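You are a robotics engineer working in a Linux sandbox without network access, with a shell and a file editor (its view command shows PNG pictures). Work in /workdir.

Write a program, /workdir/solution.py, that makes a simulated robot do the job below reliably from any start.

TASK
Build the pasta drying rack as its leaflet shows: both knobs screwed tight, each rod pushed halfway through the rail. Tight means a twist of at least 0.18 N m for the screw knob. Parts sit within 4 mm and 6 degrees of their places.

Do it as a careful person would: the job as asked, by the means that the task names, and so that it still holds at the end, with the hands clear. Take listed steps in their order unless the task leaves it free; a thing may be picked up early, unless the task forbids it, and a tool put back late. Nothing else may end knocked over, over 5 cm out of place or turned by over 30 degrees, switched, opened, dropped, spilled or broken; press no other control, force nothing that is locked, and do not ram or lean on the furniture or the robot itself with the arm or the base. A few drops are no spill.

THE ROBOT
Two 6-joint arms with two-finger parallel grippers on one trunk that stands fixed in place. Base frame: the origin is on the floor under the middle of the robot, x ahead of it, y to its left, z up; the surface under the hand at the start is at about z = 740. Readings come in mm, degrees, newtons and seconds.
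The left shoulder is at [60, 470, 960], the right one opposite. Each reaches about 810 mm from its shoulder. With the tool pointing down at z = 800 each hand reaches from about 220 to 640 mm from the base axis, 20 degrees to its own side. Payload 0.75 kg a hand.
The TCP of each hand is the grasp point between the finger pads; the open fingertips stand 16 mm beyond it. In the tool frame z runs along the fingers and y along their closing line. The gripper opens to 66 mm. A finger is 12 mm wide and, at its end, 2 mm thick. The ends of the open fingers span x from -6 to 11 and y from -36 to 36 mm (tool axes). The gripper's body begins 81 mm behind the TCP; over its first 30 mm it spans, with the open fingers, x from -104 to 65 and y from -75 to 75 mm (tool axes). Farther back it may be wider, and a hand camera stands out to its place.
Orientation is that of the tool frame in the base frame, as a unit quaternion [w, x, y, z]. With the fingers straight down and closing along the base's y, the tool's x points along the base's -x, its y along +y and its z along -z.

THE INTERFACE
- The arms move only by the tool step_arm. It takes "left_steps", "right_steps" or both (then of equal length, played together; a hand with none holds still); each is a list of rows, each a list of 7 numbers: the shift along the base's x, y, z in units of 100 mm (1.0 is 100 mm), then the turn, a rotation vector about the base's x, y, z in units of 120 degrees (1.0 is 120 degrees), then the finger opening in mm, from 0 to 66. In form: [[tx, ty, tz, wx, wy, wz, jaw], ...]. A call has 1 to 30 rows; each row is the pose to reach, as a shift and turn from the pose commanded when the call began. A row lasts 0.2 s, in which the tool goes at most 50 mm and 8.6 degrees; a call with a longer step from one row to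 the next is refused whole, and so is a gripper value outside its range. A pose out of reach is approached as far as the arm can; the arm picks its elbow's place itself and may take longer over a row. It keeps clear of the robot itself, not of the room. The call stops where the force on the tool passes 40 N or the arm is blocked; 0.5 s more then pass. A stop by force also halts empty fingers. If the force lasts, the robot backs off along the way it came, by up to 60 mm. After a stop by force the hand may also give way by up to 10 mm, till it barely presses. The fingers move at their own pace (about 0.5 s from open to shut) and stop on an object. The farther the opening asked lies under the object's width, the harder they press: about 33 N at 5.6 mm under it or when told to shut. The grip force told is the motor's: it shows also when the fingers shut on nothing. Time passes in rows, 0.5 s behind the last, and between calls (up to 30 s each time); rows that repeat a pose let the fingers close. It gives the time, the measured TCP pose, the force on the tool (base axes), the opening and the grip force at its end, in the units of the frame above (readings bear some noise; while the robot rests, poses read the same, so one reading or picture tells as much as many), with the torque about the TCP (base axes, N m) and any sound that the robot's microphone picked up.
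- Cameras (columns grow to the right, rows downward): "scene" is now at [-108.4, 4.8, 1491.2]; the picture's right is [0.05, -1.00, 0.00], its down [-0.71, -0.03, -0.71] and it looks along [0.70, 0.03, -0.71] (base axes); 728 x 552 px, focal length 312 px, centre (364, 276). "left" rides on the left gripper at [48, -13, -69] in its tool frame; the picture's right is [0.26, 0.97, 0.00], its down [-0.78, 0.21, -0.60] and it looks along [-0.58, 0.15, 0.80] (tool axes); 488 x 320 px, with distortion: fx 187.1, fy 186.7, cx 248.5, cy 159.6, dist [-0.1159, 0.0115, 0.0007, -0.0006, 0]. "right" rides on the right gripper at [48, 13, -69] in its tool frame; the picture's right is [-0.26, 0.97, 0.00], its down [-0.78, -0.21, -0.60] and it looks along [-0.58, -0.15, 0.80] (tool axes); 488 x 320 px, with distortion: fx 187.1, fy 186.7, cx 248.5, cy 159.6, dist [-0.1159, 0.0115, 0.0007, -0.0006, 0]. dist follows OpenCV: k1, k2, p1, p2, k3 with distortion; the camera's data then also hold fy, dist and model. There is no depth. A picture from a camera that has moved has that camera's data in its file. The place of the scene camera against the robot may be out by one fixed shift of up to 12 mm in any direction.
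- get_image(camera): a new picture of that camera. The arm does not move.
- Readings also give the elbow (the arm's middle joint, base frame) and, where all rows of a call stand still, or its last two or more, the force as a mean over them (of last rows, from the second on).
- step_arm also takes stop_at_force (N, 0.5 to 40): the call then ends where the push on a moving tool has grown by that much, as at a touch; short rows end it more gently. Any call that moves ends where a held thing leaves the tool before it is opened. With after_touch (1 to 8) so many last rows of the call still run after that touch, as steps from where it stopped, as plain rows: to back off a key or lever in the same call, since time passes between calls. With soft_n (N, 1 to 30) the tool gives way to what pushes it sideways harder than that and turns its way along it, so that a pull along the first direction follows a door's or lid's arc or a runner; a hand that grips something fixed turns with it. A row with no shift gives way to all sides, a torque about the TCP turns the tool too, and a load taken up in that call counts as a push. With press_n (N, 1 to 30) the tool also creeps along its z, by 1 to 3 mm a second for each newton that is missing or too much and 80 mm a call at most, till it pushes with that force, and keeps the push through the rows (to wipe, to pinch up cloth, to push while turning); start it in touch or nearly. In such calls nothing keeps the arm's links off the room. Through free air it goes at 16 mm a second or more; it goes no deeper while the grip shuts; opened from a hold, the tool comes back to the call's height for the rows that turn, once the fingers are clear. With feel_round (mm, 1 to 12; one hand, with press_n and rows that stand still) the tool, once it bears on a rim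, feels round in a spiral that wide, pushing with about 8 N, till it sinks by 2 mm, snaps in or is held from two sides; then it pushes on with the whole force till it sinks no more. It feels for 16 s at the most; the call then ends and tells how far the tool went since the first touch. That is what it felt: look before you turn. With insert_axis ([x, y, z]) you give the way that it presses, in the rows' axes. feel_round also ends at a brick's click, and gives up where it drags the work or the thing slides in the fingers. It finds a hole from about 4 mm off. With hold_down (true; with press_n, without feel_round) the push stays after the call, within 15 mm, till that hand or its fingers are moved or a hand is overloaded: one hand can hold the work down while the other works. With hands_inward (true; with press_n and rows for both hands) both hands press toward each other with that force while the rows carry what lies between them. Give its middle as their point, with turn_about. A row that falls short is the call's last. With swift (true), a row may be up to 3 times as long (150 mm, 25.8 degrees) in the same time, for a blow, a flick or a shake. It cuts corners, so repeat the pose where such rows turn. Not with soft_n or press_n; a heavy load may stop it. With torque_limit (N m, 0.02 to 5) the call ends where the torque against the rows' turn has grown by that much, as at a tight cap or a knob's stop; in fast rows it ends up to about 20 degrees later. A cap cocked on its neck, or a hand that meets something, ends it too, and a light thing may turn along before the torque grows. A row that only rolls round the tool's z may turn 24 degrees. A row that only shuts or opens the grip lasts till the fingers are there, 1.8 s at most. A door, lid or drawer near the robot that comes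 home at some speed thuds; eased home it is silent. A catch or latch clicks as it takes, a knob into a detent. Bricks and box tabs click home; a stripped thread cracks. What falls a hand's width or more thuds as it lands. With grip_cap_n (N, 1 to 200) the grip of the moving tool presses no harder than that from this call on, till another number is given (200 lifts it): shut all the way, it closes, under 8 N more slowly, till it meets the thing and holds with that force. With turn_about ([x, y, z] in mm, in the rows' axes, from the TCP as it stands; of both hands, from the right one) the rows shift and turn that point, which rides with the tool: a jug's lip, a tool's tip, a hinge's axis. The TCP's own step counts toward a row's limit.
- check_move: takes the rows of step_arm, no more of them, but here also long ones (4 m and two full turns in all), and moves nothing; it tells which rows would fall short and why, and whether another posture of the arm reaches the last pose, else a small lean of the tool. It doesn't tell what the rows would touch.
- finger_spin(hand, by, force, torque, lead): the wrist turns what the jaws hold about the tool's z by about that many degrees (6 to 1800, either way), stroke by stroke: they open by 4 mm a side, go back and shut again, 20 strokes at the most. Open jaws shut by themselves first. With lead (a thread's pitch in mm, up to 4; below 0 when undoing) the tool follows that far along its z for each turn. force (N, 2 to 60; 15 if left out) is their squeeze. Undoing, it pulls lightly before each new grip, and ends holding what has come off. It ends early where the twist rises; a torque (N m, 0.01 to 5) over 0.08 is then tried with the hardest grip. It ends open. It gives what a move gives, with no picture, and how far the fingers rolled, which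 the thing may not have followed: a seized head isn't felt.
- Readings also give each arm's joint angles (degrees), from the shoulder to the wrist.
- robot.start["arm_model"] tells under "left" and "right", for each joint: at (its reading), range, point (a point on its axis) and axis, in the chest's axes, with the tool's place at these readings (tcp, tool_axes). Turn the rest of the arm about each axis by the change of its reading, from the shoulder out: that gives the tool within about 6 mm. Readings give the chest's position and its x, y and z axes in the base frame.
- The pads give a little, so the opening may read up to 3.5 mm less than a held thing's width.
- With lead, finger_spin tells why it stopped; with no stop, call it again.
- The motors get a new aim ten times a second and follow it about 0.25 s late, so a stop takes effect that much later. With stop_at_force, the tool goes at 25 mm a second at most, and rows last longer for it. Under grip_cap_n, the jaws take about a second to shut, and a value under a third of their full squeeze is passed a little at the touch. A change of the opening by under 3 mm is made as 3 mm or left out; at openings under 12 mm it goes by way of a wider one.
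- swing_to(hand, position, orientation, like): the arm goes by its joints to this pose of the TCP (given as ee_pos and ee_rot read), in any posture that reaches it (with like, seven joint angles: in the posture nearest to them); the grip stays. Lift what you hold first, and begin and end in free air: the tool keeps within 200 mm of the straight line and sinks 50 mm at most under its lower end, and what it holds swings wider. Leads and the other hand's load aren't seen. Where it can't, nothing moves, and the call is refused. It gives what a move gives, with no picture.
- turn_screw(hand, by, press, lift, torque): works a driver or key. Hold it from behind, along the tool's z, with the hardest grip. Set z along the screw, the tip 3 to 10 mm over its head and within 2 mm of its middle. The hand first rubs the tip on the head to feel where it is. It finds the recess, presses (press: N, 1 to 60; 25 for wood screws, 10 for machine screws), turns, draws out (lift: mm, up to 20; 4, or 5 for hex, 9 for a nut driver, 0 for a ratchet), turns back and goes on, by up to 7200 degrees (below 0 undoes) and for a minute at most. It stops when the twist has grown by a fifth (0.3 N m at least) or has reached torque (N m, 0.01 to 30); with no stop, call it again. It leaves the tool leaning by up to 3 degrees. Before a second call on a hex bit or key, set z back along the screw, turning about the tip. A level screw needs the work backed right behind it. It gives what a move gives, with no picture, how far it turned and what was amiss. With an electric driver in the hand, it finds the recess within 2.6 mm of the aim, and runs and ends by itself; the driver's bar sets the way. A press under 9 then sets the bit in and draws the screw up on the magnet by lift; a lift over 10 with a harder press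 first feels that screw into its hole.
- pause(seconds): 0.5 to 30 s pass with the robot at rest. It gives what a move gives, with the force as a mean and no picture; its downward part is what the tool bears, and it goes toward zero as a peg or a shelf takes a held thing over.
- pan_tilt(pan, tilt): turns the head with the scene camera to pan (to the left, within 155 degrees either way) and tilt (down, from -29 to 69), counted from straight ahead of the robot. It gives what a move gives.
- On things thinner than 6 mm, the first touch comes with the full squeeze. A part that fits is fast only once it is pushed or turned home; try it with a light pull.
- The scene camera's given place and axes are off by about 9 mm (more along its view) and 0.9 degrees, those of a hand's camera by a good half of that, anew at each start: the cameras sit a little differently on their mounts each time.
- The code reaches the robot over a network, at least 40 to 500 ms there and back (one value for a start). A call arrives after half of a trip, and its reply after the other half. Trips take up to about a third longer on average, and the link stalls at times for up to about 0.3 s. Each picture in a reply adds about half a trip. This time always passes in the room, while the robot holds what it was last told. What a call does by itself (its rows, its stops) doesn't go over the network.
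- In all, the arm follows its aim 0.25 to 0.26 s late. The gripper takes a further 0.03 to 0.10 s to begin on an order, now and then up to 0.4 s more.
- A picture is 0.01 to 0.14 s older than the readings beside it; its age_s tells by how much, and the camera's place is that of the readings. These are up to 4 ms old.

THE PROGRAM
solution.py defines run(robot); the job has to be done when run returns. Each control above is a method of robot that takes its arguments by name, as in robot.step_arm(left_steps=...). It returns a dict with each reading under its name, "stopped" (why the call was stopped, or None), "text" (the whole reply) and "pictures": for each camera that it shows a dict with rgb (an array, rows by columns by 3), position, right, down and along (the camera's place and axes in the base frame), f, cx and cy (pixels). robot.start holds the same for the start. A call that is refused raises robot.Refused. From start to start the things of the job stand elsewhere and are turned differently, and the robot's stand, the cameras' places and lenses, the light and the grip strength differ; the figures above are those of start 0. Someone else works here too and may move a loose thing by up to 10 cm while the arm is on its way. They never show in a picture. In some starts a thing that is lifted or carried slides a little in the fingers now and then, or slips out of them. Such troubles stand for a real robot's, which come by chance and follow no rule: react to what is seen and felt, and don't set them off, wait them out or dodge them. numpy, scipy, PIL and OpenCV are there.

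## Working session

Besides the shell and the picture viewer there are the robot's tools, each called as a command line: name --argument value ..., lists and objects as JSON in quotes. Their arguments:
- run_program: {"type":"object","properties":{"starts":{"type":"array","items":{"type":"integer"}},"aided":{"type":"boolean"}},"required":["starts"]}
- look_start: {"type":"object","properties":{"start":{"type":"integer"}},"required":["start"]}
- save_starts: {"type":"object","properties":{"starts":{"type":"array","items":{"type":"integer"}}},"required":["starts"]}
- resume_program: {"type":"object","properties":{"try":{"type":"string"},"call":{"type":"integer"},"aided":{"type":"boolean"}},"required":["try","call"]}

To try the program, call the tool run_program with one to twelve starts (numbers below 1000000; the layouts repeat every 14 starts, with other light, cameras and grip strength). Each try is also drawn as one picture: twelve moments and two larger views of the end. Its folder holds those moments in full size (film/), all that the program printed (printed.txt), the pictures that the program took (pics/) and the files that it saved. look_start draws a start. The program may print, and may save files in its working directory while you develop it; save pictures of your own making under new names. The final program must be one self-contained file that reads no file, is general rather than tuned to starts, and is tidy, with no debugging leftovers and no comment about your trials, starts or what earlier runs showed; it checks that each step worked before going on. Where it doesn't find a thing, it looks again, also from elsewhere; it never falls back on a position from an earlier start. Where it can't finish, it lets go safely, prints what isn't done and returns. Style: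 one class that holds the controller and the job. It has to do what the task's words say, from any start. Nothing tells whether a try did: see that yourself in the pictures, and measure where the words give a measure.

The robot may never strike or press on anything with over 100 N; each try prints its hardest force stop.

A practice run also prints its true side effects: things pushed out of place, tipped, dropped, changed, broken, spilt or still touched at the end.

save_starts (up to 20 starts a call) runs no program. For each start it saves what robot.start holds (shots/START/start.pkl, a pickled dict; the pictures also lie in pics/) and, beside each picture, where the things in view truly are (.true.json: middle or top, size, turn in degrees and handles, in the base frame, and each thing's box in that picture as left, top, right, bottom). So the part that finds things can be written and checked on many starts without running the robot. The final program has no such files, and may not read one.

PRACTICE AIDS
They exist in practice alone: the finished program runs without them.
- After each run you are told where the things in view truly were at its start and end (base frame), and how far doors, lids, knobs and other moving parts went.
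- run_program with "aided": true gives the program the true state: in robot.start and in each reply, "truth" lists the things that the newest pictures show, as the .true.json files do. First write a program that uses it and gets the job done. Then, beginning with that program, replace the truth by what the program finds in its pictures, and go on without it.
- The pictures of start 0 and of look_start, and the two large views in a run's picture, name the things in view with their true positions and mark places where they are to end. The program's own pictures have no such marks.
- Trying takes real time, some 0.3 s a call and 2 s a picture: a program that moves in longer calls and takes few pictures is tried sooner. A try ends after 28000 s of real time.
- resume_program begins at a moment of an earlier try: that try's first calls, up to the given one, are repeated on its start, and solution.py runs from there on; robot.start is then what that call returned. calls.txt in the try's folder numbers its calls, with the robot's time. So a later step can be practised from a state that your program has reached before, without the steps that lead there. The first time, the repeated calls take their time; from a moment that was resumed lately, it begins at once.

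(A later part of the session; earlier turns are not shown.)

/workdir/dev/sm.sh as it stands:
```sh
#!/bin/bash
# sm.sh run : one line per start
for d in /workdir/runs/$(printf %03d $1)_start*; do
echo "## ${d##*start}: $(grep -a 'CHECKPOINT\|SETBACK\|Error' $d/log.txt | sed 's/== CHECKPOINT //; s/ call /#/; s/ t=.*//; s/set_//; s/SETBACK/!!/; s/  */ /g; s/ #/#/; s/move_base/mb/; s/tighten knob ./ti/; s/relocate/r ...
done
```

run_program --starts '[148,149,150,151,152,153,154,155,156,157,158,159]'

```text
start 148: the program ran to its end; ended at 1517 s after 860 calls; force stops 0; side effects: none; picture: runs/030_start148/film.png
truly, at the start (base frame, mm): slate base middle [608.0, 33.0, 760.0], turned -60.0 degrees; square post middle [527.0, -194.0, 832.0], turned -123.0 degrees; square post middle [662.0, -240.0, 832.0], turned -123.0 degrees; drilled rail middle [553.0, -326.0, 752.0], turned 6.0 degrees; drying rod middle [525.0, 429.0, 758.0], turned -126.0 degrees; drying rod middle [508.0, 405.0, 758.0], turned -126.0 degrees; drying rod middle [490.0, 381.0, 758.0], turned -126.0 degrees; drying rod middle [472.0, 357.0, 758.0], turned -126.0 degrees; drying rod middle [454.0, 333.0, 758.0], turned -126.0 degrees; drying rod middle [437.0, 308.0, 758.0], turned -126.0 degrees; drying rod middle [419.0, 284.0, 758.0], turned -126.0 degrees; screw knob middle [404.0, -95.0, 754.0], turned -109.0 degrees; screw knob middle [392.0, -1.0, 754.0], turned 119.0 degrees; rod rest middle [473.0, 358.0, 749.0], turned -126.0 degrees
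truly, at the end (base frame, mm): slate base middle [339.0, 23.0, 760.0], turned -93.0 degrees; square post middle [345.0, 153.0, 850.0], turned -5.0 degrees; square post middle [332.0, -107.0, 850.0], turned -94.0 degrees; drilled rail middle [338.0, 23.0, 920.0], turned 87.0 degrees; drying rod middle [345.0, 118.0, 919.0], turned -93.0 degrees; drying rod middle [343.0, 86.0, 919.0], turned -93.0 degrees; drying rod middle [341.0, 54.0, 919.0], turned -93.0 degrees; drying rod middle [338.0, 22.0, 919.0], turned -93.0 degrees; drying rod middle [335.0, -10.0, 919.0], turned -93.0 degrees; drying rod middle [335.0, -42.0, 919.0], turned -93.0 degrees; drying rod middle [332.0, -73.0, 919.0], turned -93.0 degrees; screw knob middle [332.0, -107.0, 946.0], turned 126.0 degrees; screw knob middle [345.0, 153.0, 946.0], turned 83.0 degrees; icing nozzle middle [495.0, -410.0, 760.0], turned -90.0 degrees; icing nozzle middle [507.0, -465.0, 760.0], turned -90.0 degrees; icing nozzle middle [495.0, -520.0, 760.0], turned -90.0 degrees
Setback: the knob 2 is not where it was
The rack is built.
real 2263 cpu 160

start 149: the program ran to its end; ended at 1067 s after 757 calls; force stops 0; side effects: none; picture: runs/030_start149/film.png
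truly, at the start (base frame, mm): slate base middle [449.0, 97.0, 760.0], turned 97.0 degrees; square post middle [642.0, -37.0, 832.0], turned -100.0 degrees; square post middle [701.0, -69.0, 832.0], turned -90.0 degrees; drilled rail middle [521.0, -214.0, 752.0], turned -1.0 degrees; drying rod middle [509.0, 488.0, 758.0], turned -92.0 degrees; drying rod middle [508.0, 458.0, 758.0], turned -92.0 degrees; drying rod middle [507.0, 428.0, 758.0], turned -92.0 degrees; drying rod middle [505.0, 398.0, 758.0], turned -92.0 degrees; drying rod middle [504.0, 368.0, 758.0], turned -92.0 degrees; drying rod middle [503.0, 338.0, 758.0], turned -92.0 degrees; drying rod middle [502.0, 308.0, 758.0], turned -92.0 degrees; screw knob middle [518.0, -335.0, 754.0], turned 143.0 degrees; screw knob middle [617.0, -114.0, 754.0], turned 43.0 degrees; icing nozzle middle [445.0, -360.0, 760.0], turned -90.0 degrees; icing nozzle middle [457.0, -415.0, 760.0], turned -90.0 degrees; rod rest middle [505.0, 399.0, 749.0], turned -92.0 degrees
truly, at the end (base frame, mm): slate base middle [349.0, 25.0, 760.0], turned 78.0 degrees; square post middle [376.0, 152.0, 850.0], turned 167.0 degrees; square post middle [323.0, -102.0, 850.0], turned -13.0 degrees; drilled rail middle [349.0, 25.0, 920.0], turned 78.0 degrees; drying rod middle [368.0, 118.0, 919.0], turned -102.0 degrees; drying rod middle [362.0, 87.0, 919.0], turned -102.0 degrees; drying rod middle [356.0, 55.0, 919.0], turned -102.0 degrees; drying rod middle [349.0, 24.0, 919.0], turned -102.0 degrees; drying rod middle [343.0, -8.0, 919.0], turned -102.0 degrees; drying rod middle [335.0, -39.0, 919.0], turned -102.0 degrees; drying rod middle [330.0, -70.0, 919.0], turned -102.0 degrees; screw knob middle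 [323.0, -102.0, 946.0], turned 10.0 degrees; screw knob middle [376.0, 152.0, 946.0], turned 87.0 degrees; icing nozzle middle [457.0, -415.0, 760.0], turned -90.0 degrees; icing nozzle middle [445.0, -470.0, 760.0], turned -90.0 degrees; icing nozzle middle [445.0, -360.0, 760.0], turned -90.0 degrees
The rack is built.
real 1700 cpu 129

start 150: the program ran to its end; ended at 1214 s after 763 calls; force stops 0; side effects: none; picture: runs/030_start150/film.png
truly, at the start (base frame, mm): slate base middle [553.0, 3.0, 760.0], turned 180.0 degrees; square post middle [449.0, -108.0, 832.0], turned -113.0 degrees; square post middle [710.0, -131.0, 832.0], turned -124.0 degrees; drilled rail middle [587.0, -253.0, 752.0], turned 176.0 degrees; drying rod middle [415.0, 514.0, 758.0], turned -78.0 degrees; drying rod middle [422.0, 485.0, 758.0], turned -78.0 degrees; drying rod middle [428.0, 456.0, 758.0], turned -78.0 degrees; drying rod middle [434.0, 426.0, 758.0], turned -78.0 degrees; drying rod middle [440.0, 397.0, 758.0], turned -78.0 degrees; drying rod middle [446.0, 368.0, 758.0], turned -78.0 degrees; drying rod middle [453.0, 338.0, 758.0], turned -78.0 degrees; screw knob middle [298.0, -79.0, 754.0], turned -176.0 degrees; screw knob middle [569.0, 145.0, 754.0], turned -148.0 degrees; rod rest middle [434.0, 428.0, 749.0], turned -78.0 degrees; icing nozzle middle [445.0, -360.0, 760.0], turned -90.0 degrees; icing nozzle middle [457.0, -415.0, 760.0], turned -90.0 degrees
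truly, at the end (base frame, mm): slate base middle [344.0, 24.0, 760.0], turned 80.0 degrees; square post middle [368.0, 152.0, 850.0], turned -12.0 degrees; square post middle [321.0, -104.0, 850.0], turned 168.0 degrees; drilled rail middle [344.0, 24.0, 920.0], turned -100.0 degrees; drying rod middle [362.0, 118.0, 919.0], turned -100.0 degrees; drying rod middle [356.0, 86.0, 919.0], turned -100.0 degrees; drying rod middle [350.0, 55.0, 919.0], turned -101.0 degrees; drying rod middle [345.0, 23.0, 919.0], turned -100.0 degrees; drying rod middle [339.0, -8.0, 919.0], turned -100.0 degrees; drying rod middle [332.0, -40.0, 919.0], turned -100.0 degrees; drying rod middle [326.0, -71.0, 919.0], turned -100.0 degrees; screw knob middle [321.0, -104.0, 946.0], turned -95.0 degrees; screw knob middle [368.0, 152.0, 946.0], turned 156.0 degrees; icing nozzle middle [457.0, -415.0, 760.0], turned -90.0 degrees; icing nozzle middle [445.0, -470.0, 760.0], turned -90.0 degrees; icing nozzle middle [445.0, -360.0, 760.0], turned -90.0 degrees
The rack is built.
real 1854 cpu 123

start 151: the program ran to its end; ended at 1233 s after 717 calls; force stops 0; side effects: none; picture: runs/030_start151/film.png
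truly, at the start (base frame, mm): slate base middle [474.0, 68.0, 760.0], turned 121.0 degrees; square post middle [547.0, -131.0, 832.0], turned -87.0 degrees; square post middle [653.0, -128.0, 832.0], turned -62.0 degrees; drilled rail middle [493.0, -279.0, 752.0], turned -5.0 degrees; drying rod middle [473.0, 473.0, 758.0], turned -65.0 degrees; drying rod middle [486.0, 445.0, 758.0], turned -65.0 degrees; drying rod middle [499.0, 418.0, 758.0], turned -65.0 degrees; drying rod middle [511.0, 391.0, 758.0], turned -65.0 degrees; drying rod middle [524.0, 364.0, 758.0], turned -65.0 degrees; drying rod middle [536.0, 336.0, 758.0], turned -65.0 degrees; drying rod middle [549.0, 309.0, 758.0], turned -65.0 degrees; screw knob middle [431.0, -163.0, 754.0], turned 126.0 degrees; screw knob middle [626.0, -186.0, 754.0], turned 5.0 degrees; icing nozzle middle [445.0, -360.0, 760.0], turned -90.0 degrees; rod rest middle [510.0, 392.0, 749.0], turned -65.0 degrees; icing nozzle middle [457.0, -415.0, 760.0], turned -90.0 degrees
truly, at the end (base frame, mm): slate base middle [351.0, 29.0, 760.0], turned 79.0 degrees; square post middle [376.0, 157.0, 850.0], turned -13.0 degrees; square post middle [326.0, -98.0, 850.0], turned -103.0 degrees; drilled rail middle [350.0, 30.0, 920.0], turned 79.0 degrees; drying rod middle [368.0, 124.0, 919.0], turned -101.0 degrees; drying rod middle [364.0, 92.0, 919.0], turned -101.0 degrees; drying rod middle [357.0, 61.0, 919.0], turned -101.0 degrees; drying rod middle [350.0, 29.0, 919.0], turned -101.0 degrees; drying rod middle [344.0, -2.0, 919.0], turned 79.0 degrees; drying rod middle [339.0, -34.0, 919.0], turned -101.0 degrees; drying rod middle [333.0, -65.0, 919.0], turned 79.0 degrees; screw knob middle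 [326.0, -98.0, 946.0], turned -24.0 degrees; screw knob middle [376.0, 157.0, 946.0], turned 68.0 degrees; icing nozzle middle [457.0, -415.0, 760.0], turned -90.0 degrees; icing nozzle middle [445.0, -470.0, 760.0], turned -90.0 degrees; icing nozzle middle [445.0, -360.0, 760.0], turned -90.0 degrees
The rack is built.
real 1848 cpu 113

start 152: the program ran to its end; ended at 1015 s after 743 calls; force stops 0; side effects: none; picture: runs/030_start152/film.png
truly, at the start (base frame, mm): slate base middle [486.0, -13.0, 760.0], turned 30.0 degrees; square post middle [489.0, -200.0, 832.0], turned -82.0 degrees; square post middle [655.0, -231.0, 832.0], turned -125.0 degrees; drilled rail middle [590.0, -289.0, 752.0], turned 4.0 degrees; drying rod middle [412.0, 409.0, 758.0], turned -81.0 degrees; drying rod middle [417.0, 380.0, 758.0], turned -81.0 degrees; drying rod middle [422.0, 350.0, 758.0], turned -81.0 degrees; drying rod middle [427.0, 320.0, 758.0], turned -81.0 degrees; drying rod middle [432.0, 291.0, 758.0], turned -81.0 degrees; drying rod middle [436.0, 261.0, 758.0], turned -81.0 degrees; drying rod middle [441.0, 232.0, 758.0], turned -81.0 degrees; screw knob middle [589.0, -424.0, 754.0], turned 156.0 degrees; screw knob middle [454.0, -355.0, 754.0], turned 161.0 degrees; rod rest middle [426.0, 322.0, 749.0], turned -81.0 degrees; icing nozzle middle [445.0, -460.0, 760.0], turned -90.0 degrees
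truly, at the end (base frame, mm): slate base middle [365.0, 5.0, 760.0], turned 80.0 degrees; square post middle [343.0, -123.0, 850.0], turned -101.0 degrees; square post middle [387.0, 133.0, 850.0], turned -100.0 degrees; drilled rail middle [365.0, 5.0, 920.0], turned 80.0 degrees; drying rod middle [383.0, 99.0, 919.0], turned -100.0 degrees; drying rod middle [377.0, 67.0, 919.0], turned -100.0 degrees; drying rod middle [371.0, 36.0, 919.0], turned -100.0 degrees; drying rod middle [366.0, 4.0, 919.0], turned 80.0 degrees; drying rod middle [361.0, -27.0, 919.0], turned 80.0 degrees; drying rod middle [355.0, -59.0, 919.0], turned 80.0 degrees; drying rod middle [350.0, -90.0, 919.0], turned 80.0 degrees; screw knob middle [343.0, -123.0, 946.0], turned -149.0 degrees; screw knob middle [387.0, 133.0, 946.0], turned -94.0 degrees; icing nozzle middle [445.0, -460.0, 760.0], turned -90.0 degrees; icing nozzle middle [457.0, -515.0, 760.0], turned -90.0 degrees; rod rest middle [426.0, 322.0, 749.0], turned -81.0 degrees
Setback: the base 1 is not where it was
The rack is built.
real 1644 cpu 122

start 153: the program ran to its end; ended at 1082 s after 737 calls; force stops 0; side effects: none; picture: runs/030_start153/film.png
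truly, at the start (base frame, mm): slate base middle [598.0, 16.0, 760.0], turned -90.0 degrees; square post middle [510.0, -247.0, 832.0], turned -53.0 degrees; square post middle [744.0, -167.0, 832.0], turned -119.0 degrees; drilled rail middle [718.0, -315.0, 752.0], turned -2.0 degrees; drying rod middle [525.0, 429.0, 758.0], turned -92.0 degrees; drying rod middle [524.0, 399.0, 758.0], turned -92.0 degrees; drying rod middle [523.0, 369.0, 758.0], turned -92.0 degrees; drying rod middle [522.0, 339.0, 758.0], turned -92.0 degrees; drying rod middle [521.0, 309.0, 758.0], turned -92.0 degrees; drying rod middle [520.0, 279.0, 758.0], turned -92.0 degrees; drying rod middle [520.0, 249.0, 758.0], turned -92.0 degrees; screw knob middle [426.0, 47.0, 754.0], turned 58.0 degrees; screw knob middle [313.0, -178.0, 754.0], turned -102.0 degrees; rod rest middle [522.0, 341.0, 749.0], turned -92.0 degrees
truly, at the end (base frame, mm): slate base middle [375.0, 20.0, 760.0], turned -98.0 degrees; square post middle [393.0, 149.0, 850.0], turned 81.0 degrees; square post middle [357.0, -108.0, 850.0], turned 171.0 degrees; drilled rail middle [375.0, 21.0, 920.0], turned 82.0 degrees; drying rod middle [390.0, 115.0, 919.0], turned -97.0 degrees; drying rod middle [384.0, 84.0, 919.0], turned -98.0 degrees; drying rod middle [382.0, 51.0, 919.0], turned -98.0 degrees; drying rod middle [376.0, 20.0, 919.0], turned -98.0 degrees; drying rod middle [372.0, -12.0, 919.0], turned -98.0 degrees; drying rod middle [366.0, -43.0, 919.0], turned -98.0 degrees; drying rod middle [362.0, -75.0, 919.0], turned -98.0 degrees; screw knob middle [393.0, 149.0, 946.0], turned 26.0 degrees; screw knob middle [357.0, -108.0, 946.0], turned -85.0 degrees; icing nozzle middle [495.0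, -460.0, 760.0], turned -90.0 degrees
The rack is built.
real 1737 cpu 130

start 154: the program ran to its end; ended at 2680 s after 1501 calls; force stops 0; side effects: pasta rail is still touched; picture: runs/030_start154/film.png
truly, at the start (base frame, mm): slate base middle [381.0, 98.0, 760.0], turned 124.0 degrees; square post middle [473.0, -149.0, 832.0], turned -120.0 degrees; square post middle [626.0, -43.0, 832.0], turned -69.0 degrees; drilled rail middle [549.0, -213.0, 752.0], turned -179.0 degrees; drying rod middle [476.0, 519.0, 758.0], turned -80.0 degrees; drying rod middle [481.0, 489.0, 758.0], turned -80.0 degrees; drying rod middle [486.0, 460.0, 758.0], turned -80.0 degrees; drying rod middle [492.0, 430.0, 758.0], turned -80.0 degrees; drying rod middle [497.0, 401.0, 758.0], turned -80.0 degrees; drying rod middle [502.0, 371.0, 758.0], turned -80.0 degrees; drying rod middle [508.0, 342.0, 758.0], turned -80.0 degrees; screw knob middle [580.0, -296.0, 754.0], turned -12.0 degrees; screw knob middle [588.0, 80.0, 754.0], turned 60.0 degrees; icing nozzle middle [457.0, -525.0, 760.0], turned -90.0 degrees; cookie press caddy middle [500.0, -720.0, 754.0], turned -90.0 degrees; icing nozzle middle [445.0, -470.0, 760.0], turned -90.0 degrees
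truly, at the end (base frame, mm): slate base middle [359.0, 18.0, 760.0], turned 78.0 degrees; square post middle [386.0, 146.0, 850.0], turned -12.0 degrees; square post middle [333.0, -109.0, 850.0], turned -102.0 degrees; drilled rail middle [359.0, 16.0, 973.0], turned -102.0 degrees; drying rod middle [476.0, 519.0, 758.0], turned -80.0 degrees; drying rod middle [481.0, 489.0, 758.0], turned -80.0 degrees; drying rod middle [486.0, 460.0, 758.0], turned -80.0 degrees; drying rod middle [492.0, 430.0, 758.0], turned -80.0 degrees; drying rod middle [497.0, 401.0, 758.0], turned -80.0 degrees; drying rod middle [502.0, 371.0, 758.0], turned -80.0 degrees; drying rod middle [508.0, 342.0, 758.0], turned -80.0 degrees; screw knob middle [580.0, -302.0, 754.0], turned -10.0 degrees; screw knob middle [588.0, 80.0, 754.0], turned 60.0 degrees; rod rest middle [491.0, 432.0, 749.0], turned -80.0 degrees
Setback: the right arm was stopped on its way
Setback: the rail 1 does not go in
Setback: the rail 1 does not go in
Setback: the rail 1 does not go in
Setback: the rail 1 does not go in
Setback: the rail 1 does not go in
Setback: the rail 1 does not go in
Setback: the rail 1 does not go in
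and, np.array(rows + [last])):
           ~~~~~~~~~^^^^^^^^^^^^^^^^^^^^^^^^^^^^^^^
  File "solution.py", line 910, in send
    self.read(self.robot.step_arm(**{hand + "_steps": rows.tolist()}, **options))
              ~~~~~~~~~~~~~~~~~~~^^^^^^^^^^^^^^^^^^^^^^^^^^^^^^^^^^^^^^^^^^^^^^^
  File "solution.py", line 1931, in g
    if _time.time()-s.t0>_REAL or _time.process_time()>500 or s.n-_CALL0>1500: raise KeyboardInterrupt('dev time guard')
                                                                               ^^^^^^^^^^^^^^^^^^^^^^^^^^^^^^^^^^^^^^^^^
KeyboardInterrupt: dev time guard

real 3998 cpu 495

start 155: the program ran to its end; ended at 1194 s after 751 calls; force stops 0; side effects: none; picture: runs/030_start155/film.png
truly, at the start (base frame, mm): slate base middle [463.0, 88.0, 760.0], turned 156.0 degrees; square post middle [703.0, -42.0, 832.0], turned -110.0 degrees; square post middle [541.0, -119.0, 832.0], turned -89.0 degrees; drilled rail middle [637.0, -245.0, 752.0], turned 178.0 degrees; drying rod middle [461.0, 451.0, 758.0], turned -126.0 degrees; drying rod middle [443.0, 427.0, 758.0], turned -126.0 degrees; drying rod middle [426.0, 403.0, 758.0], turned -126.0 degrees; drying rod middle [408.0, 378.0, 758.0], turned -126.0 degrees; drying rod middle [391.0, 354.0, 758.0], turned -126.0 degrees; drying rod middle [373.0, 330.0, 758.0], turned -126.0 degrees; drying rod middle [356.0, 305.0, 758.0], turned -126.0 degrees; screw knob middle [365.0, -157.0, 754.0], turned 149.0 degrees; screw knob middle [483.0, -140.0, 754.0], turned 166.0 degrees; rod rest middle [409.0, 380.0, 749.0], turned -126.0 degrees; icing nozzle middle [445.0, -360.0, 760.0], turned -90.0 degrees; icing nozzle middle [457.0, -415.0, 760.0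], turned -90.0 degrees
truly, at the end (base frame, mm): slate base middle [369.0, 53.0, 760.0], turned 77.0 degrees; square post middle [399.0, 180.0, 850.0], turned -105.0 degrees; square post middle [340.0, -74.0, 850.0], turned -14.0 degrees; drilled rail middle [369.0, 53.0, 920.0], turned -103.0 degrees; drying rod middle [390.0, 146.0, 919.0], turned -103.0 degrees; drying rod middle [368.0, 53.0, 919.0], turned -102.0 degrees; drying rod middle [347.0, -40.0, 919.0], turned -103.0 degrees; drying rod middle [354.0, -10.0, 919.0], turned -103.0 degrees; drying rod middle [360.0, 22.0, 919.0], turned -103.0 degrees; drying rod middle [383.0, 115.0, 919.0], turned -103.0 degrees; drying rod middle [376.0, 84.0, 919.0], turned -103.0 degrees; screw knob middle [340.0, -74.0, 946.0], turned 40.0 degrees; screw knob middle [399.0, 180.0, 946.0], turned 98.0 degrees; icing nozzle middle [457.0, -415.0, 760.0], turned -90.0 degrees; icing nozzle middle [445.0, -360.0, 760.0], turned -90.0 degrees; icing nozzle middle [445.0, -470.0, 760.0], turned -90.0 degrees
The rack is built.
real 1840 cpu 129

start 156: the program ran to its end; ended at 1129 s after 745 calls; force stops 0; side effects: none; picture: runs/030_start156/film.png
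truly, at the start (base frame, mm): slate base middle [473.0, -69.0, 760.0], turned 176.0 degrees; square post middle [579.0, -178.0, 832.0], turned -87.0 degrees; square post middle [698.0, -142.0, 832.0], turned -91.0 degrees; drilled rail middle [671.0, -256.0, 752.0], turned -4.0 degrees; drying rod middle [383.0, 453.0, 758.0], turned -71.0 degrees; drying rod middle [393.0, 425.0, 758.0], turned -71.0 degrees; drying rod middle [402.0, 397.0, 758.0], turned -71.0 degrees; drying rod middle [412.0, 368.0, 758.0], turned -71.0 degrees; drying rod middle [421.0, 340.0, 758.0], turned -71.0 degrees; drying rod middle [431.0, 311.0, 758.0], turned -71.0 degrees; drying rod middle [441.0, 283.0, 758.0], turned -71.0 degrees; screw knob middle [424.0, 46.0, 754.0], turned 103.0 degrees; screw knob middle [324.0, -195.0, 754.0], turned -35.0 degrees; rod rest middle [411.0, 370.0, 749.0], turned -71.0 degrees; icing nozzle middle [445.0, -410.0, 760.0], turned -90.0 degrees; icing nozzle middle [457.0, -465.0, 760.0], turned -90.0 degrees
truly, at the end (base frame, mm): slate base middle [339.0, 26.0, 760.0], turned 85.0 degrees; square post middle [351.0, 155.0, 850.0], turned -7.0 degrees; square post middle [328.0, -104.0, 850.0], turned -97.0 degrees; drilled rail middle [340.0, 25.0, 920.0], turned 85.0 degrees; drying rod middle [349.0, 120.0, 919.0], turned -95.0 degrees; drying rod middle [346.0, 89.0, 919.0], turned -95.0 degrees; drying rod middle [343.0, 57.0, 919.0], turned -95.0 degrees; drying rod middle [341.0, 25.0, 919.0], turned -95.0 degrees; drying rod middle [337.0, -7.0, 919.0], turned 85.0 degrees; drying rod middle [335.0, -39.0, 919.0], turned -95.0 degrees; drying rod middle [332.0, -71.0, 919.0], turned 85.0 degrees; screw knob middle [351.0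, 155.0, 946.0], turned -48.0 degrees; screw knob middle [328.0, -104.0, 946.0], turned -159.0 degrees; icing nozzle middle [445.0, -410.0, 760.0], turned -90.0 degrees; icing nozzle middle [457.0, -465.0, 760.0], turned -90.0 degrees; icing nozzle middle [445.0, -520.0, 760.0], turned -90.0 degrees
Setback: the base 1 is not where it was
The rack is built.
real 1765 cpu 131

start 157: the program ran to its end; ended at 1129 s after 769 calls; force stops 0; side effects: none; picture: runs/030_start157/film.png
truly, at the start (base frame, mm): slate base middle [562.0, 112.0, 760.0], turned -3.0 degrees; square post middle [575.0, -182.0, 832.0], turned -95.0 degrees; square post middle [673.0, -115.0, 832.0], turned -114.0 degrees; drilled rail middle [666.0, -366.0, 752.0], turned -29.0 degrees; drying rod middle [520.0, 418.0, 758.0], turned -54.0 degrees; drying rod middle [538.0, 394.0, 758.0], turned -54.0 degrees; drying rod middle [556.0, 370.0, 758.0], turned -54.0 degrees; drying rod middle [574.0, 346.0, 758.0], turned -54.0 degrees; drying rod middle [591.0, 322.0, 758.0], turned -54.0 degrees; drying rod middle [609.0, 298.0, 758.0], turned -54.0 degrees; drying rod middle [627.0, 274.0, 758.0], turned -54.0 degrees; screw knob middle [440.0, -116.0, 754.0], turned -142.0 degrees; screw knob middle [386.0, -11.0, 754.0], turned 37.0 degrees
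truly, at the end (base frame, mm): slate base middle [351.0, 21.0, 760.0], turned 80.0 degrees; square post middle [374.0, 149.0, 850.0], turned -101.0 degrees; square post middle [329.0, -107.0, 850.0], turned 169.0 degrees; drilled rail middle [351.0, 21.0, 920.0], turned 80.0 degrees; drying rod middle [368.0, 115.0, 919.0], turned 80.0 degrees; drying rod middle [362.0, 83.0, 919.0], turned 80.0 degrees; drying rod middle [358.0, 52.0, 919.0], turned 80.0 degrees; drying rod middle [352.0, 20.0, 919.0], turned -100.0 degrees; drying rod middle [347.0, -11.0, 919.0], turned -100.0 degrees; drying rod middle [343.0, -43.0, 919.0], turned -100.0 degrees; drying rod middle [335.0, -74.0, 919.0], turned -100.0 degrees; screw knob middle [374.0, 149.0, 946.0], turned 120.0 degrees; screw knob middle [329.0, -107.0, 946.0], turned 91.0 degrees; icing nozzle middle [495.0, -460.0, 760.0], turned -90.0 degrees
Setback: the knob 1 is not where it was
The rack is built.
real 1790 cpu 135

start 158: the program ran to its end; ended at 1129 s after 782 calls; force stops 0; side effects: none; picture: runs/030_start158/film.png
truly, at the start (base frame, mm): slate base middle [429.0, 209.0, 760.0], turned 179.0 degrees; square post middle [554.0, -115.0, 832.0], turned -128.0 degrees; square post middle [723.0, -77.0, 832.0], turned -101.0 degrees; drilled rail middle [644.0, -296.0, 752.0], turned -163.0 degrees; drying rod middle [479.0, 490.0, 758.0], turned -87.0 degrees; drying rod middle [481.0, 460.0, 758.0], turned -87.0 degrees; drying rod middle [483.0, 430.0, 758.0], turned -87.0 degrees; drying rod middle [485.0, 400.0, 758.0], turned -87.0 degrees; drying rod middle [486.0, 370.0, 758.0], turned -87.0 degrees; drying rod middle [488.0, 340.0, 758.0], turned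 -87.0 degrees; drying rod middle [490.0, 310.0, 758.0], turned -87.0 degrees; screw knob middle [333.0, -202.0, 754.0], turned -53.0 degrees; screw knob middle [616.0, -168.0, 754.0], turned -70.0 degrees; icing nozzle middle [457.0, -525.0, 760.0], turned -90.0 degrees; cookie press caddy middle [500.0, -720.0, 754.0], turned -90.0 degrees; icing nozzle middle [445.0, -470.0, 760.0], turned -90.0 degrees
truly, at the end (base frame, mm): slate base middle [355.0, 23.0, 760.0], turned -107.0 degrees; square post middle [393.0, 147.0, 850.0], turned -108.0 degrees; square post middle [317.0, -101.0, 850.0], turned -18.0 degrees; drilled rail middle [355.0, 22.0, 920.0], turned -107.0 degrees; drying rod middle [384.0, 114.0, 920.0], turned -107.0 degrees; drying rod middle [375.0, 82.0, 919.0], turned -107.0 degrees; drying rod middle [365.0, 52.0, 919.0], turned -107.0 degrees; drying rod middle [356.0, 21.0, 919.0], turned -107.0 degrees; drying rod middle [347.0, -9.0, 919.0], turned -107.0 degrees; drying rod middle [337.0, -40.0, 919.0], turned -107.0 degrees; drying rod middle [325.0, -70.0, 919.0], turned -107.0 degrees; screw knob middle [317.0, -101.0, 946.0], turned 150.0 degrees; screw knob middle [393.0, 147.0, 946.0], turned -102.0 degrees; icing nozzle middle [457.0, -415.0, 760.0], turned -90.0 degrees; icing nozzle middle [445.0, -470.0, 760.0], turned -90.0 degrees; icing nozzle middle [445.0, -360.0, 760.0], turned -90.0 degrees
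Setback: the rail 1 is not where it was
The rack is built.
real 1818 cpu 139

start 159: the program ran to its end; ended at 1165 s after 768 calls; force stops 0; side effects: none; picture: runs/030_start159/film.png
truly, at the start (base frame, mm): slate base middle [554.0, -66.0, 760.0], turned -16.0 degrees; square post middle [641.0, -197.0, 832.0], turned -88.0 degrees; square post middle [711.0, -238.0, 832.0], turned -82.0 degrees; drilled rail middle [585.0, -329.0, 752.0], turned -173.0 degrees; drying rod middle [469.0, 290.0, 758.0], turned -72.0 degrees; drying rod middle [478.0, 261.0, 758.0], turned -72.0 degrees; drying rod middle [488.0, 233.0, 758.0], turned -72.0 degrees; drying rod middle [497.0, 205.0, 758.0], turned -72.0 degrees; drying rod middle [507.0, 176.0, 758.0], turned -72.0 degrees; drying rod middle [516.0, 148.0, 758.0], turned -72.0 degrees; drying rod middle [526.0, 119.0, 758.0], turned -72.0 degrees; screw knob middle [484.0, -210.0, 754.0], turned -160.0 degrees; screw knob middle [588.0, -233.0, 754.0], turned -52.0 degrees; icing nozzle middle [495.0, -460.0, 760.0], turned -90.0 degrees; rod rest middle [497.0, 206.0, 749.0], turned -72.0 degrees; icing nozzle middle [507.0, -515.0, 760.0], turned -90.0 degrees
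truly, at the end (base frame, mm): slate base middle [320.0, 9.0, 760.0], turned -91.0 degrees; square post middle [323.0, 139.0, 850.0], turned -3.0 degrees; square post middle [316.0, -121.0, 850.0], turned -93.0 degrees; drilled rail middle [319.0, 9.0, 920.0], turned -91.0 degrees; drying rod middle [322.0, 104.0, 919.0], turned -91.0 degrees; drying rod middle [321.0, 72.0, 919.0], turned 89.0 degrees; drying rod middle [319.0, 40.0, 919.0], turned 89.0 degrees; drying rod middle [320.0, 8.0, 919.0], turned -91.0 degrees; drying rod middle [319.0, -24.0, 919.0], turned -91.0 degrees; drying rod middle [317.0, -56.0, 919.0], turned -91.0 degrees; drying rod middle [315.0, -88.0, 919.0], turned -91.0 degrees; screw knob middle [323.0, 139.0, 946.0], turned 123.0 degrees; screw knob middle [316.0, -121.0, 946.0], turned -80.0 degrees; icing nozzle middle [495.0, -460.0, 760.0], turned -90.0 degrees
The rack is built.
real 1894 cpu 147
```

```bash
cd /workdir; cp -r src dev/src_030; dev/sm.sh 30 | tail -60; wc -l src/*
```

```text
## 148: scan#5 mb#41 reloc knob 2#41 !! the knob 2 is not where it was  recover#43 scan#48 mb#73 reloc knob 2#73 mb#92 reloc knob 1#92 mb#111 mb#124 mb#137 mb#152 post#152 post#194 rail#226 knob#264 ti#296 knob#357 ti#392 rod#457 rod#501 rod#542 rod#597 rod#651 rod#694 rod#750 verify#802 reseat rod 5#818 verify#839 end#860  t=1517.2
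## 149: scan#5 mb#37 mb#50 mb#63 post#63 reloc post 1#63 post#81 post#114 reloc post 2#114 post#132 rail#177 knob#245 ti#277 knob#349 ti#382 rod#438 rod#480 rod#523 rod#564 rod#610 rod#652 rod#694 verify#738 end#757  t=1067.4
## 150: scan#7 mb#43 reloc knob 2#43 mb#61 mb#74 mb#87 mb#100 post#100 post#175 rail#207 knob#252 ti#286 knob#344 ti#375 rod#432 rod#473 rod#520 rod#574 rod#616 rod#658 rod#702 verify#743 end#763  t=1213.9
## 151: scan#5 mb#40 mb#53 mb#66 post#66 post#109 rail#140 knob#195 ti#228 knob#285 ti#317 rod#375 rod#421 rod#466 rod#510 rod#553 rod#596 rod#639 verify#698 end#717  t=1233.1
## 152: scan#5 mb#40 mb#53 !! the base 1 is not where it was  recover#57 scan#66 mb#84 mb#97 mb#111 post#111 post#143 rail#179 knob#211 ti#242 knob#300 ti#332 rod#390 rod#433 rod#476 rod#519 rod#572 rod#628 rod#670 verify#723 end#743  t=1015.3
## 153: scan#5 mb#40 reloc knob 1#40 mb#60 mb#73 mb#89 post#89 post#122 reloc post 2#122 post#141 rail#173 knob#206 ti#241 knob#302 ti#338 rod#401 rod#454 rod#500 rod#545 rod#587 rod#632 rod#674 verify#717 end#737  t=1082.3
## 154: scan#5 mb#39 mb#54 mb#69 post#69 post#101 rail#132 !! the right arm was stopped on its way  recover#146 scan#154 rail#180 !! the rail 1 does not go in  recover#316 scan#331 rail#351 !! the rail 1 does not go in  recover#472 scan#488 rail#522 !! the rail 1 does not go in  recover#652 scan#667 rail#703 !! the rail 1 does not go in  recover#831 scan#848 rail#880 !! the rail 1 does not go in  recover#999 scan#1016 rail#1050 !! the rail 1 does not go in  recover#1182 scan#1199 rail#1232 !! the rail 1 does not go in  recover#1348 scan#1365 rail#1398 end#1501  t=2679.7
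## 155: scan#5 mb#40 mb#53 mb#66 mb#79 post#79 post#112 reloc post 1#112 post#130 rail#162 knob#193 ti#229 knob#285 ti#316 rod#374 rod#418 rod#479 rod#520 rod#561 rod#603 rod#645 verify#688 reseat rod 6#703 verify#732 end#751  t=1194.3
## 156: scan#5 mb#39 reloc knob 2#39 mb#60 mb#76 !! the base 1 is not where it was  recover#89 scan#95 mb#114 post#114 post#156 rail#188 knob#221 ti#253 knob#312 ti#347 rod#404 rod#453 rod#497 rod#539 rod#592 rod#636 rod#681 verify#725 end#745  t=1129.1
## 157: scan#5 mb#41 reloc knob 1#41 mb#59 mb#72 mb#85 mb#99 post#99 post#133 rail#164 knob#196 !! the knob 1 is not where it was  recover#201 scan#210 knob#235 ti#268 knob#325 ti#366 rod#424 rod#466 rod#528 rod#576 rod#620 rod#662 rod#704 verify#748 end#769  t=1128.7
## 158: scan#5 mb#39 mb#52 mb#65 post#65 post#97 reloc post 2#97 post#115 rail#169 !! the rail 1 is not where it was  recover#174 scan#184 rail#207 knob#249 ti#282 knob#338 ti#374 rod#435 rod#481 rod#533 rod#577 rod#629 rod#672 rod#717 verify#763 end#782  t=1128.7
## 159: scan#5 mb#40 mb#53 mb#68 mb#81 mb#95 post#95 post#129 rail#161 knob#196 ti#228 knob#285 ti#327 rod#385 rod#440 rod#502 rod#556 rod#606 rod#664 rod#706 verify#749 end#768  t=1165.4
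   404 src/a_geom.py
   395 src/b_see.py
   238 src/c_move.py
   226 src/d_job.py
    63 src/e_base.py
   227 src/f_hand.py
   263 src/g_build.py
    97 src/z_run.py
  1913 total
```

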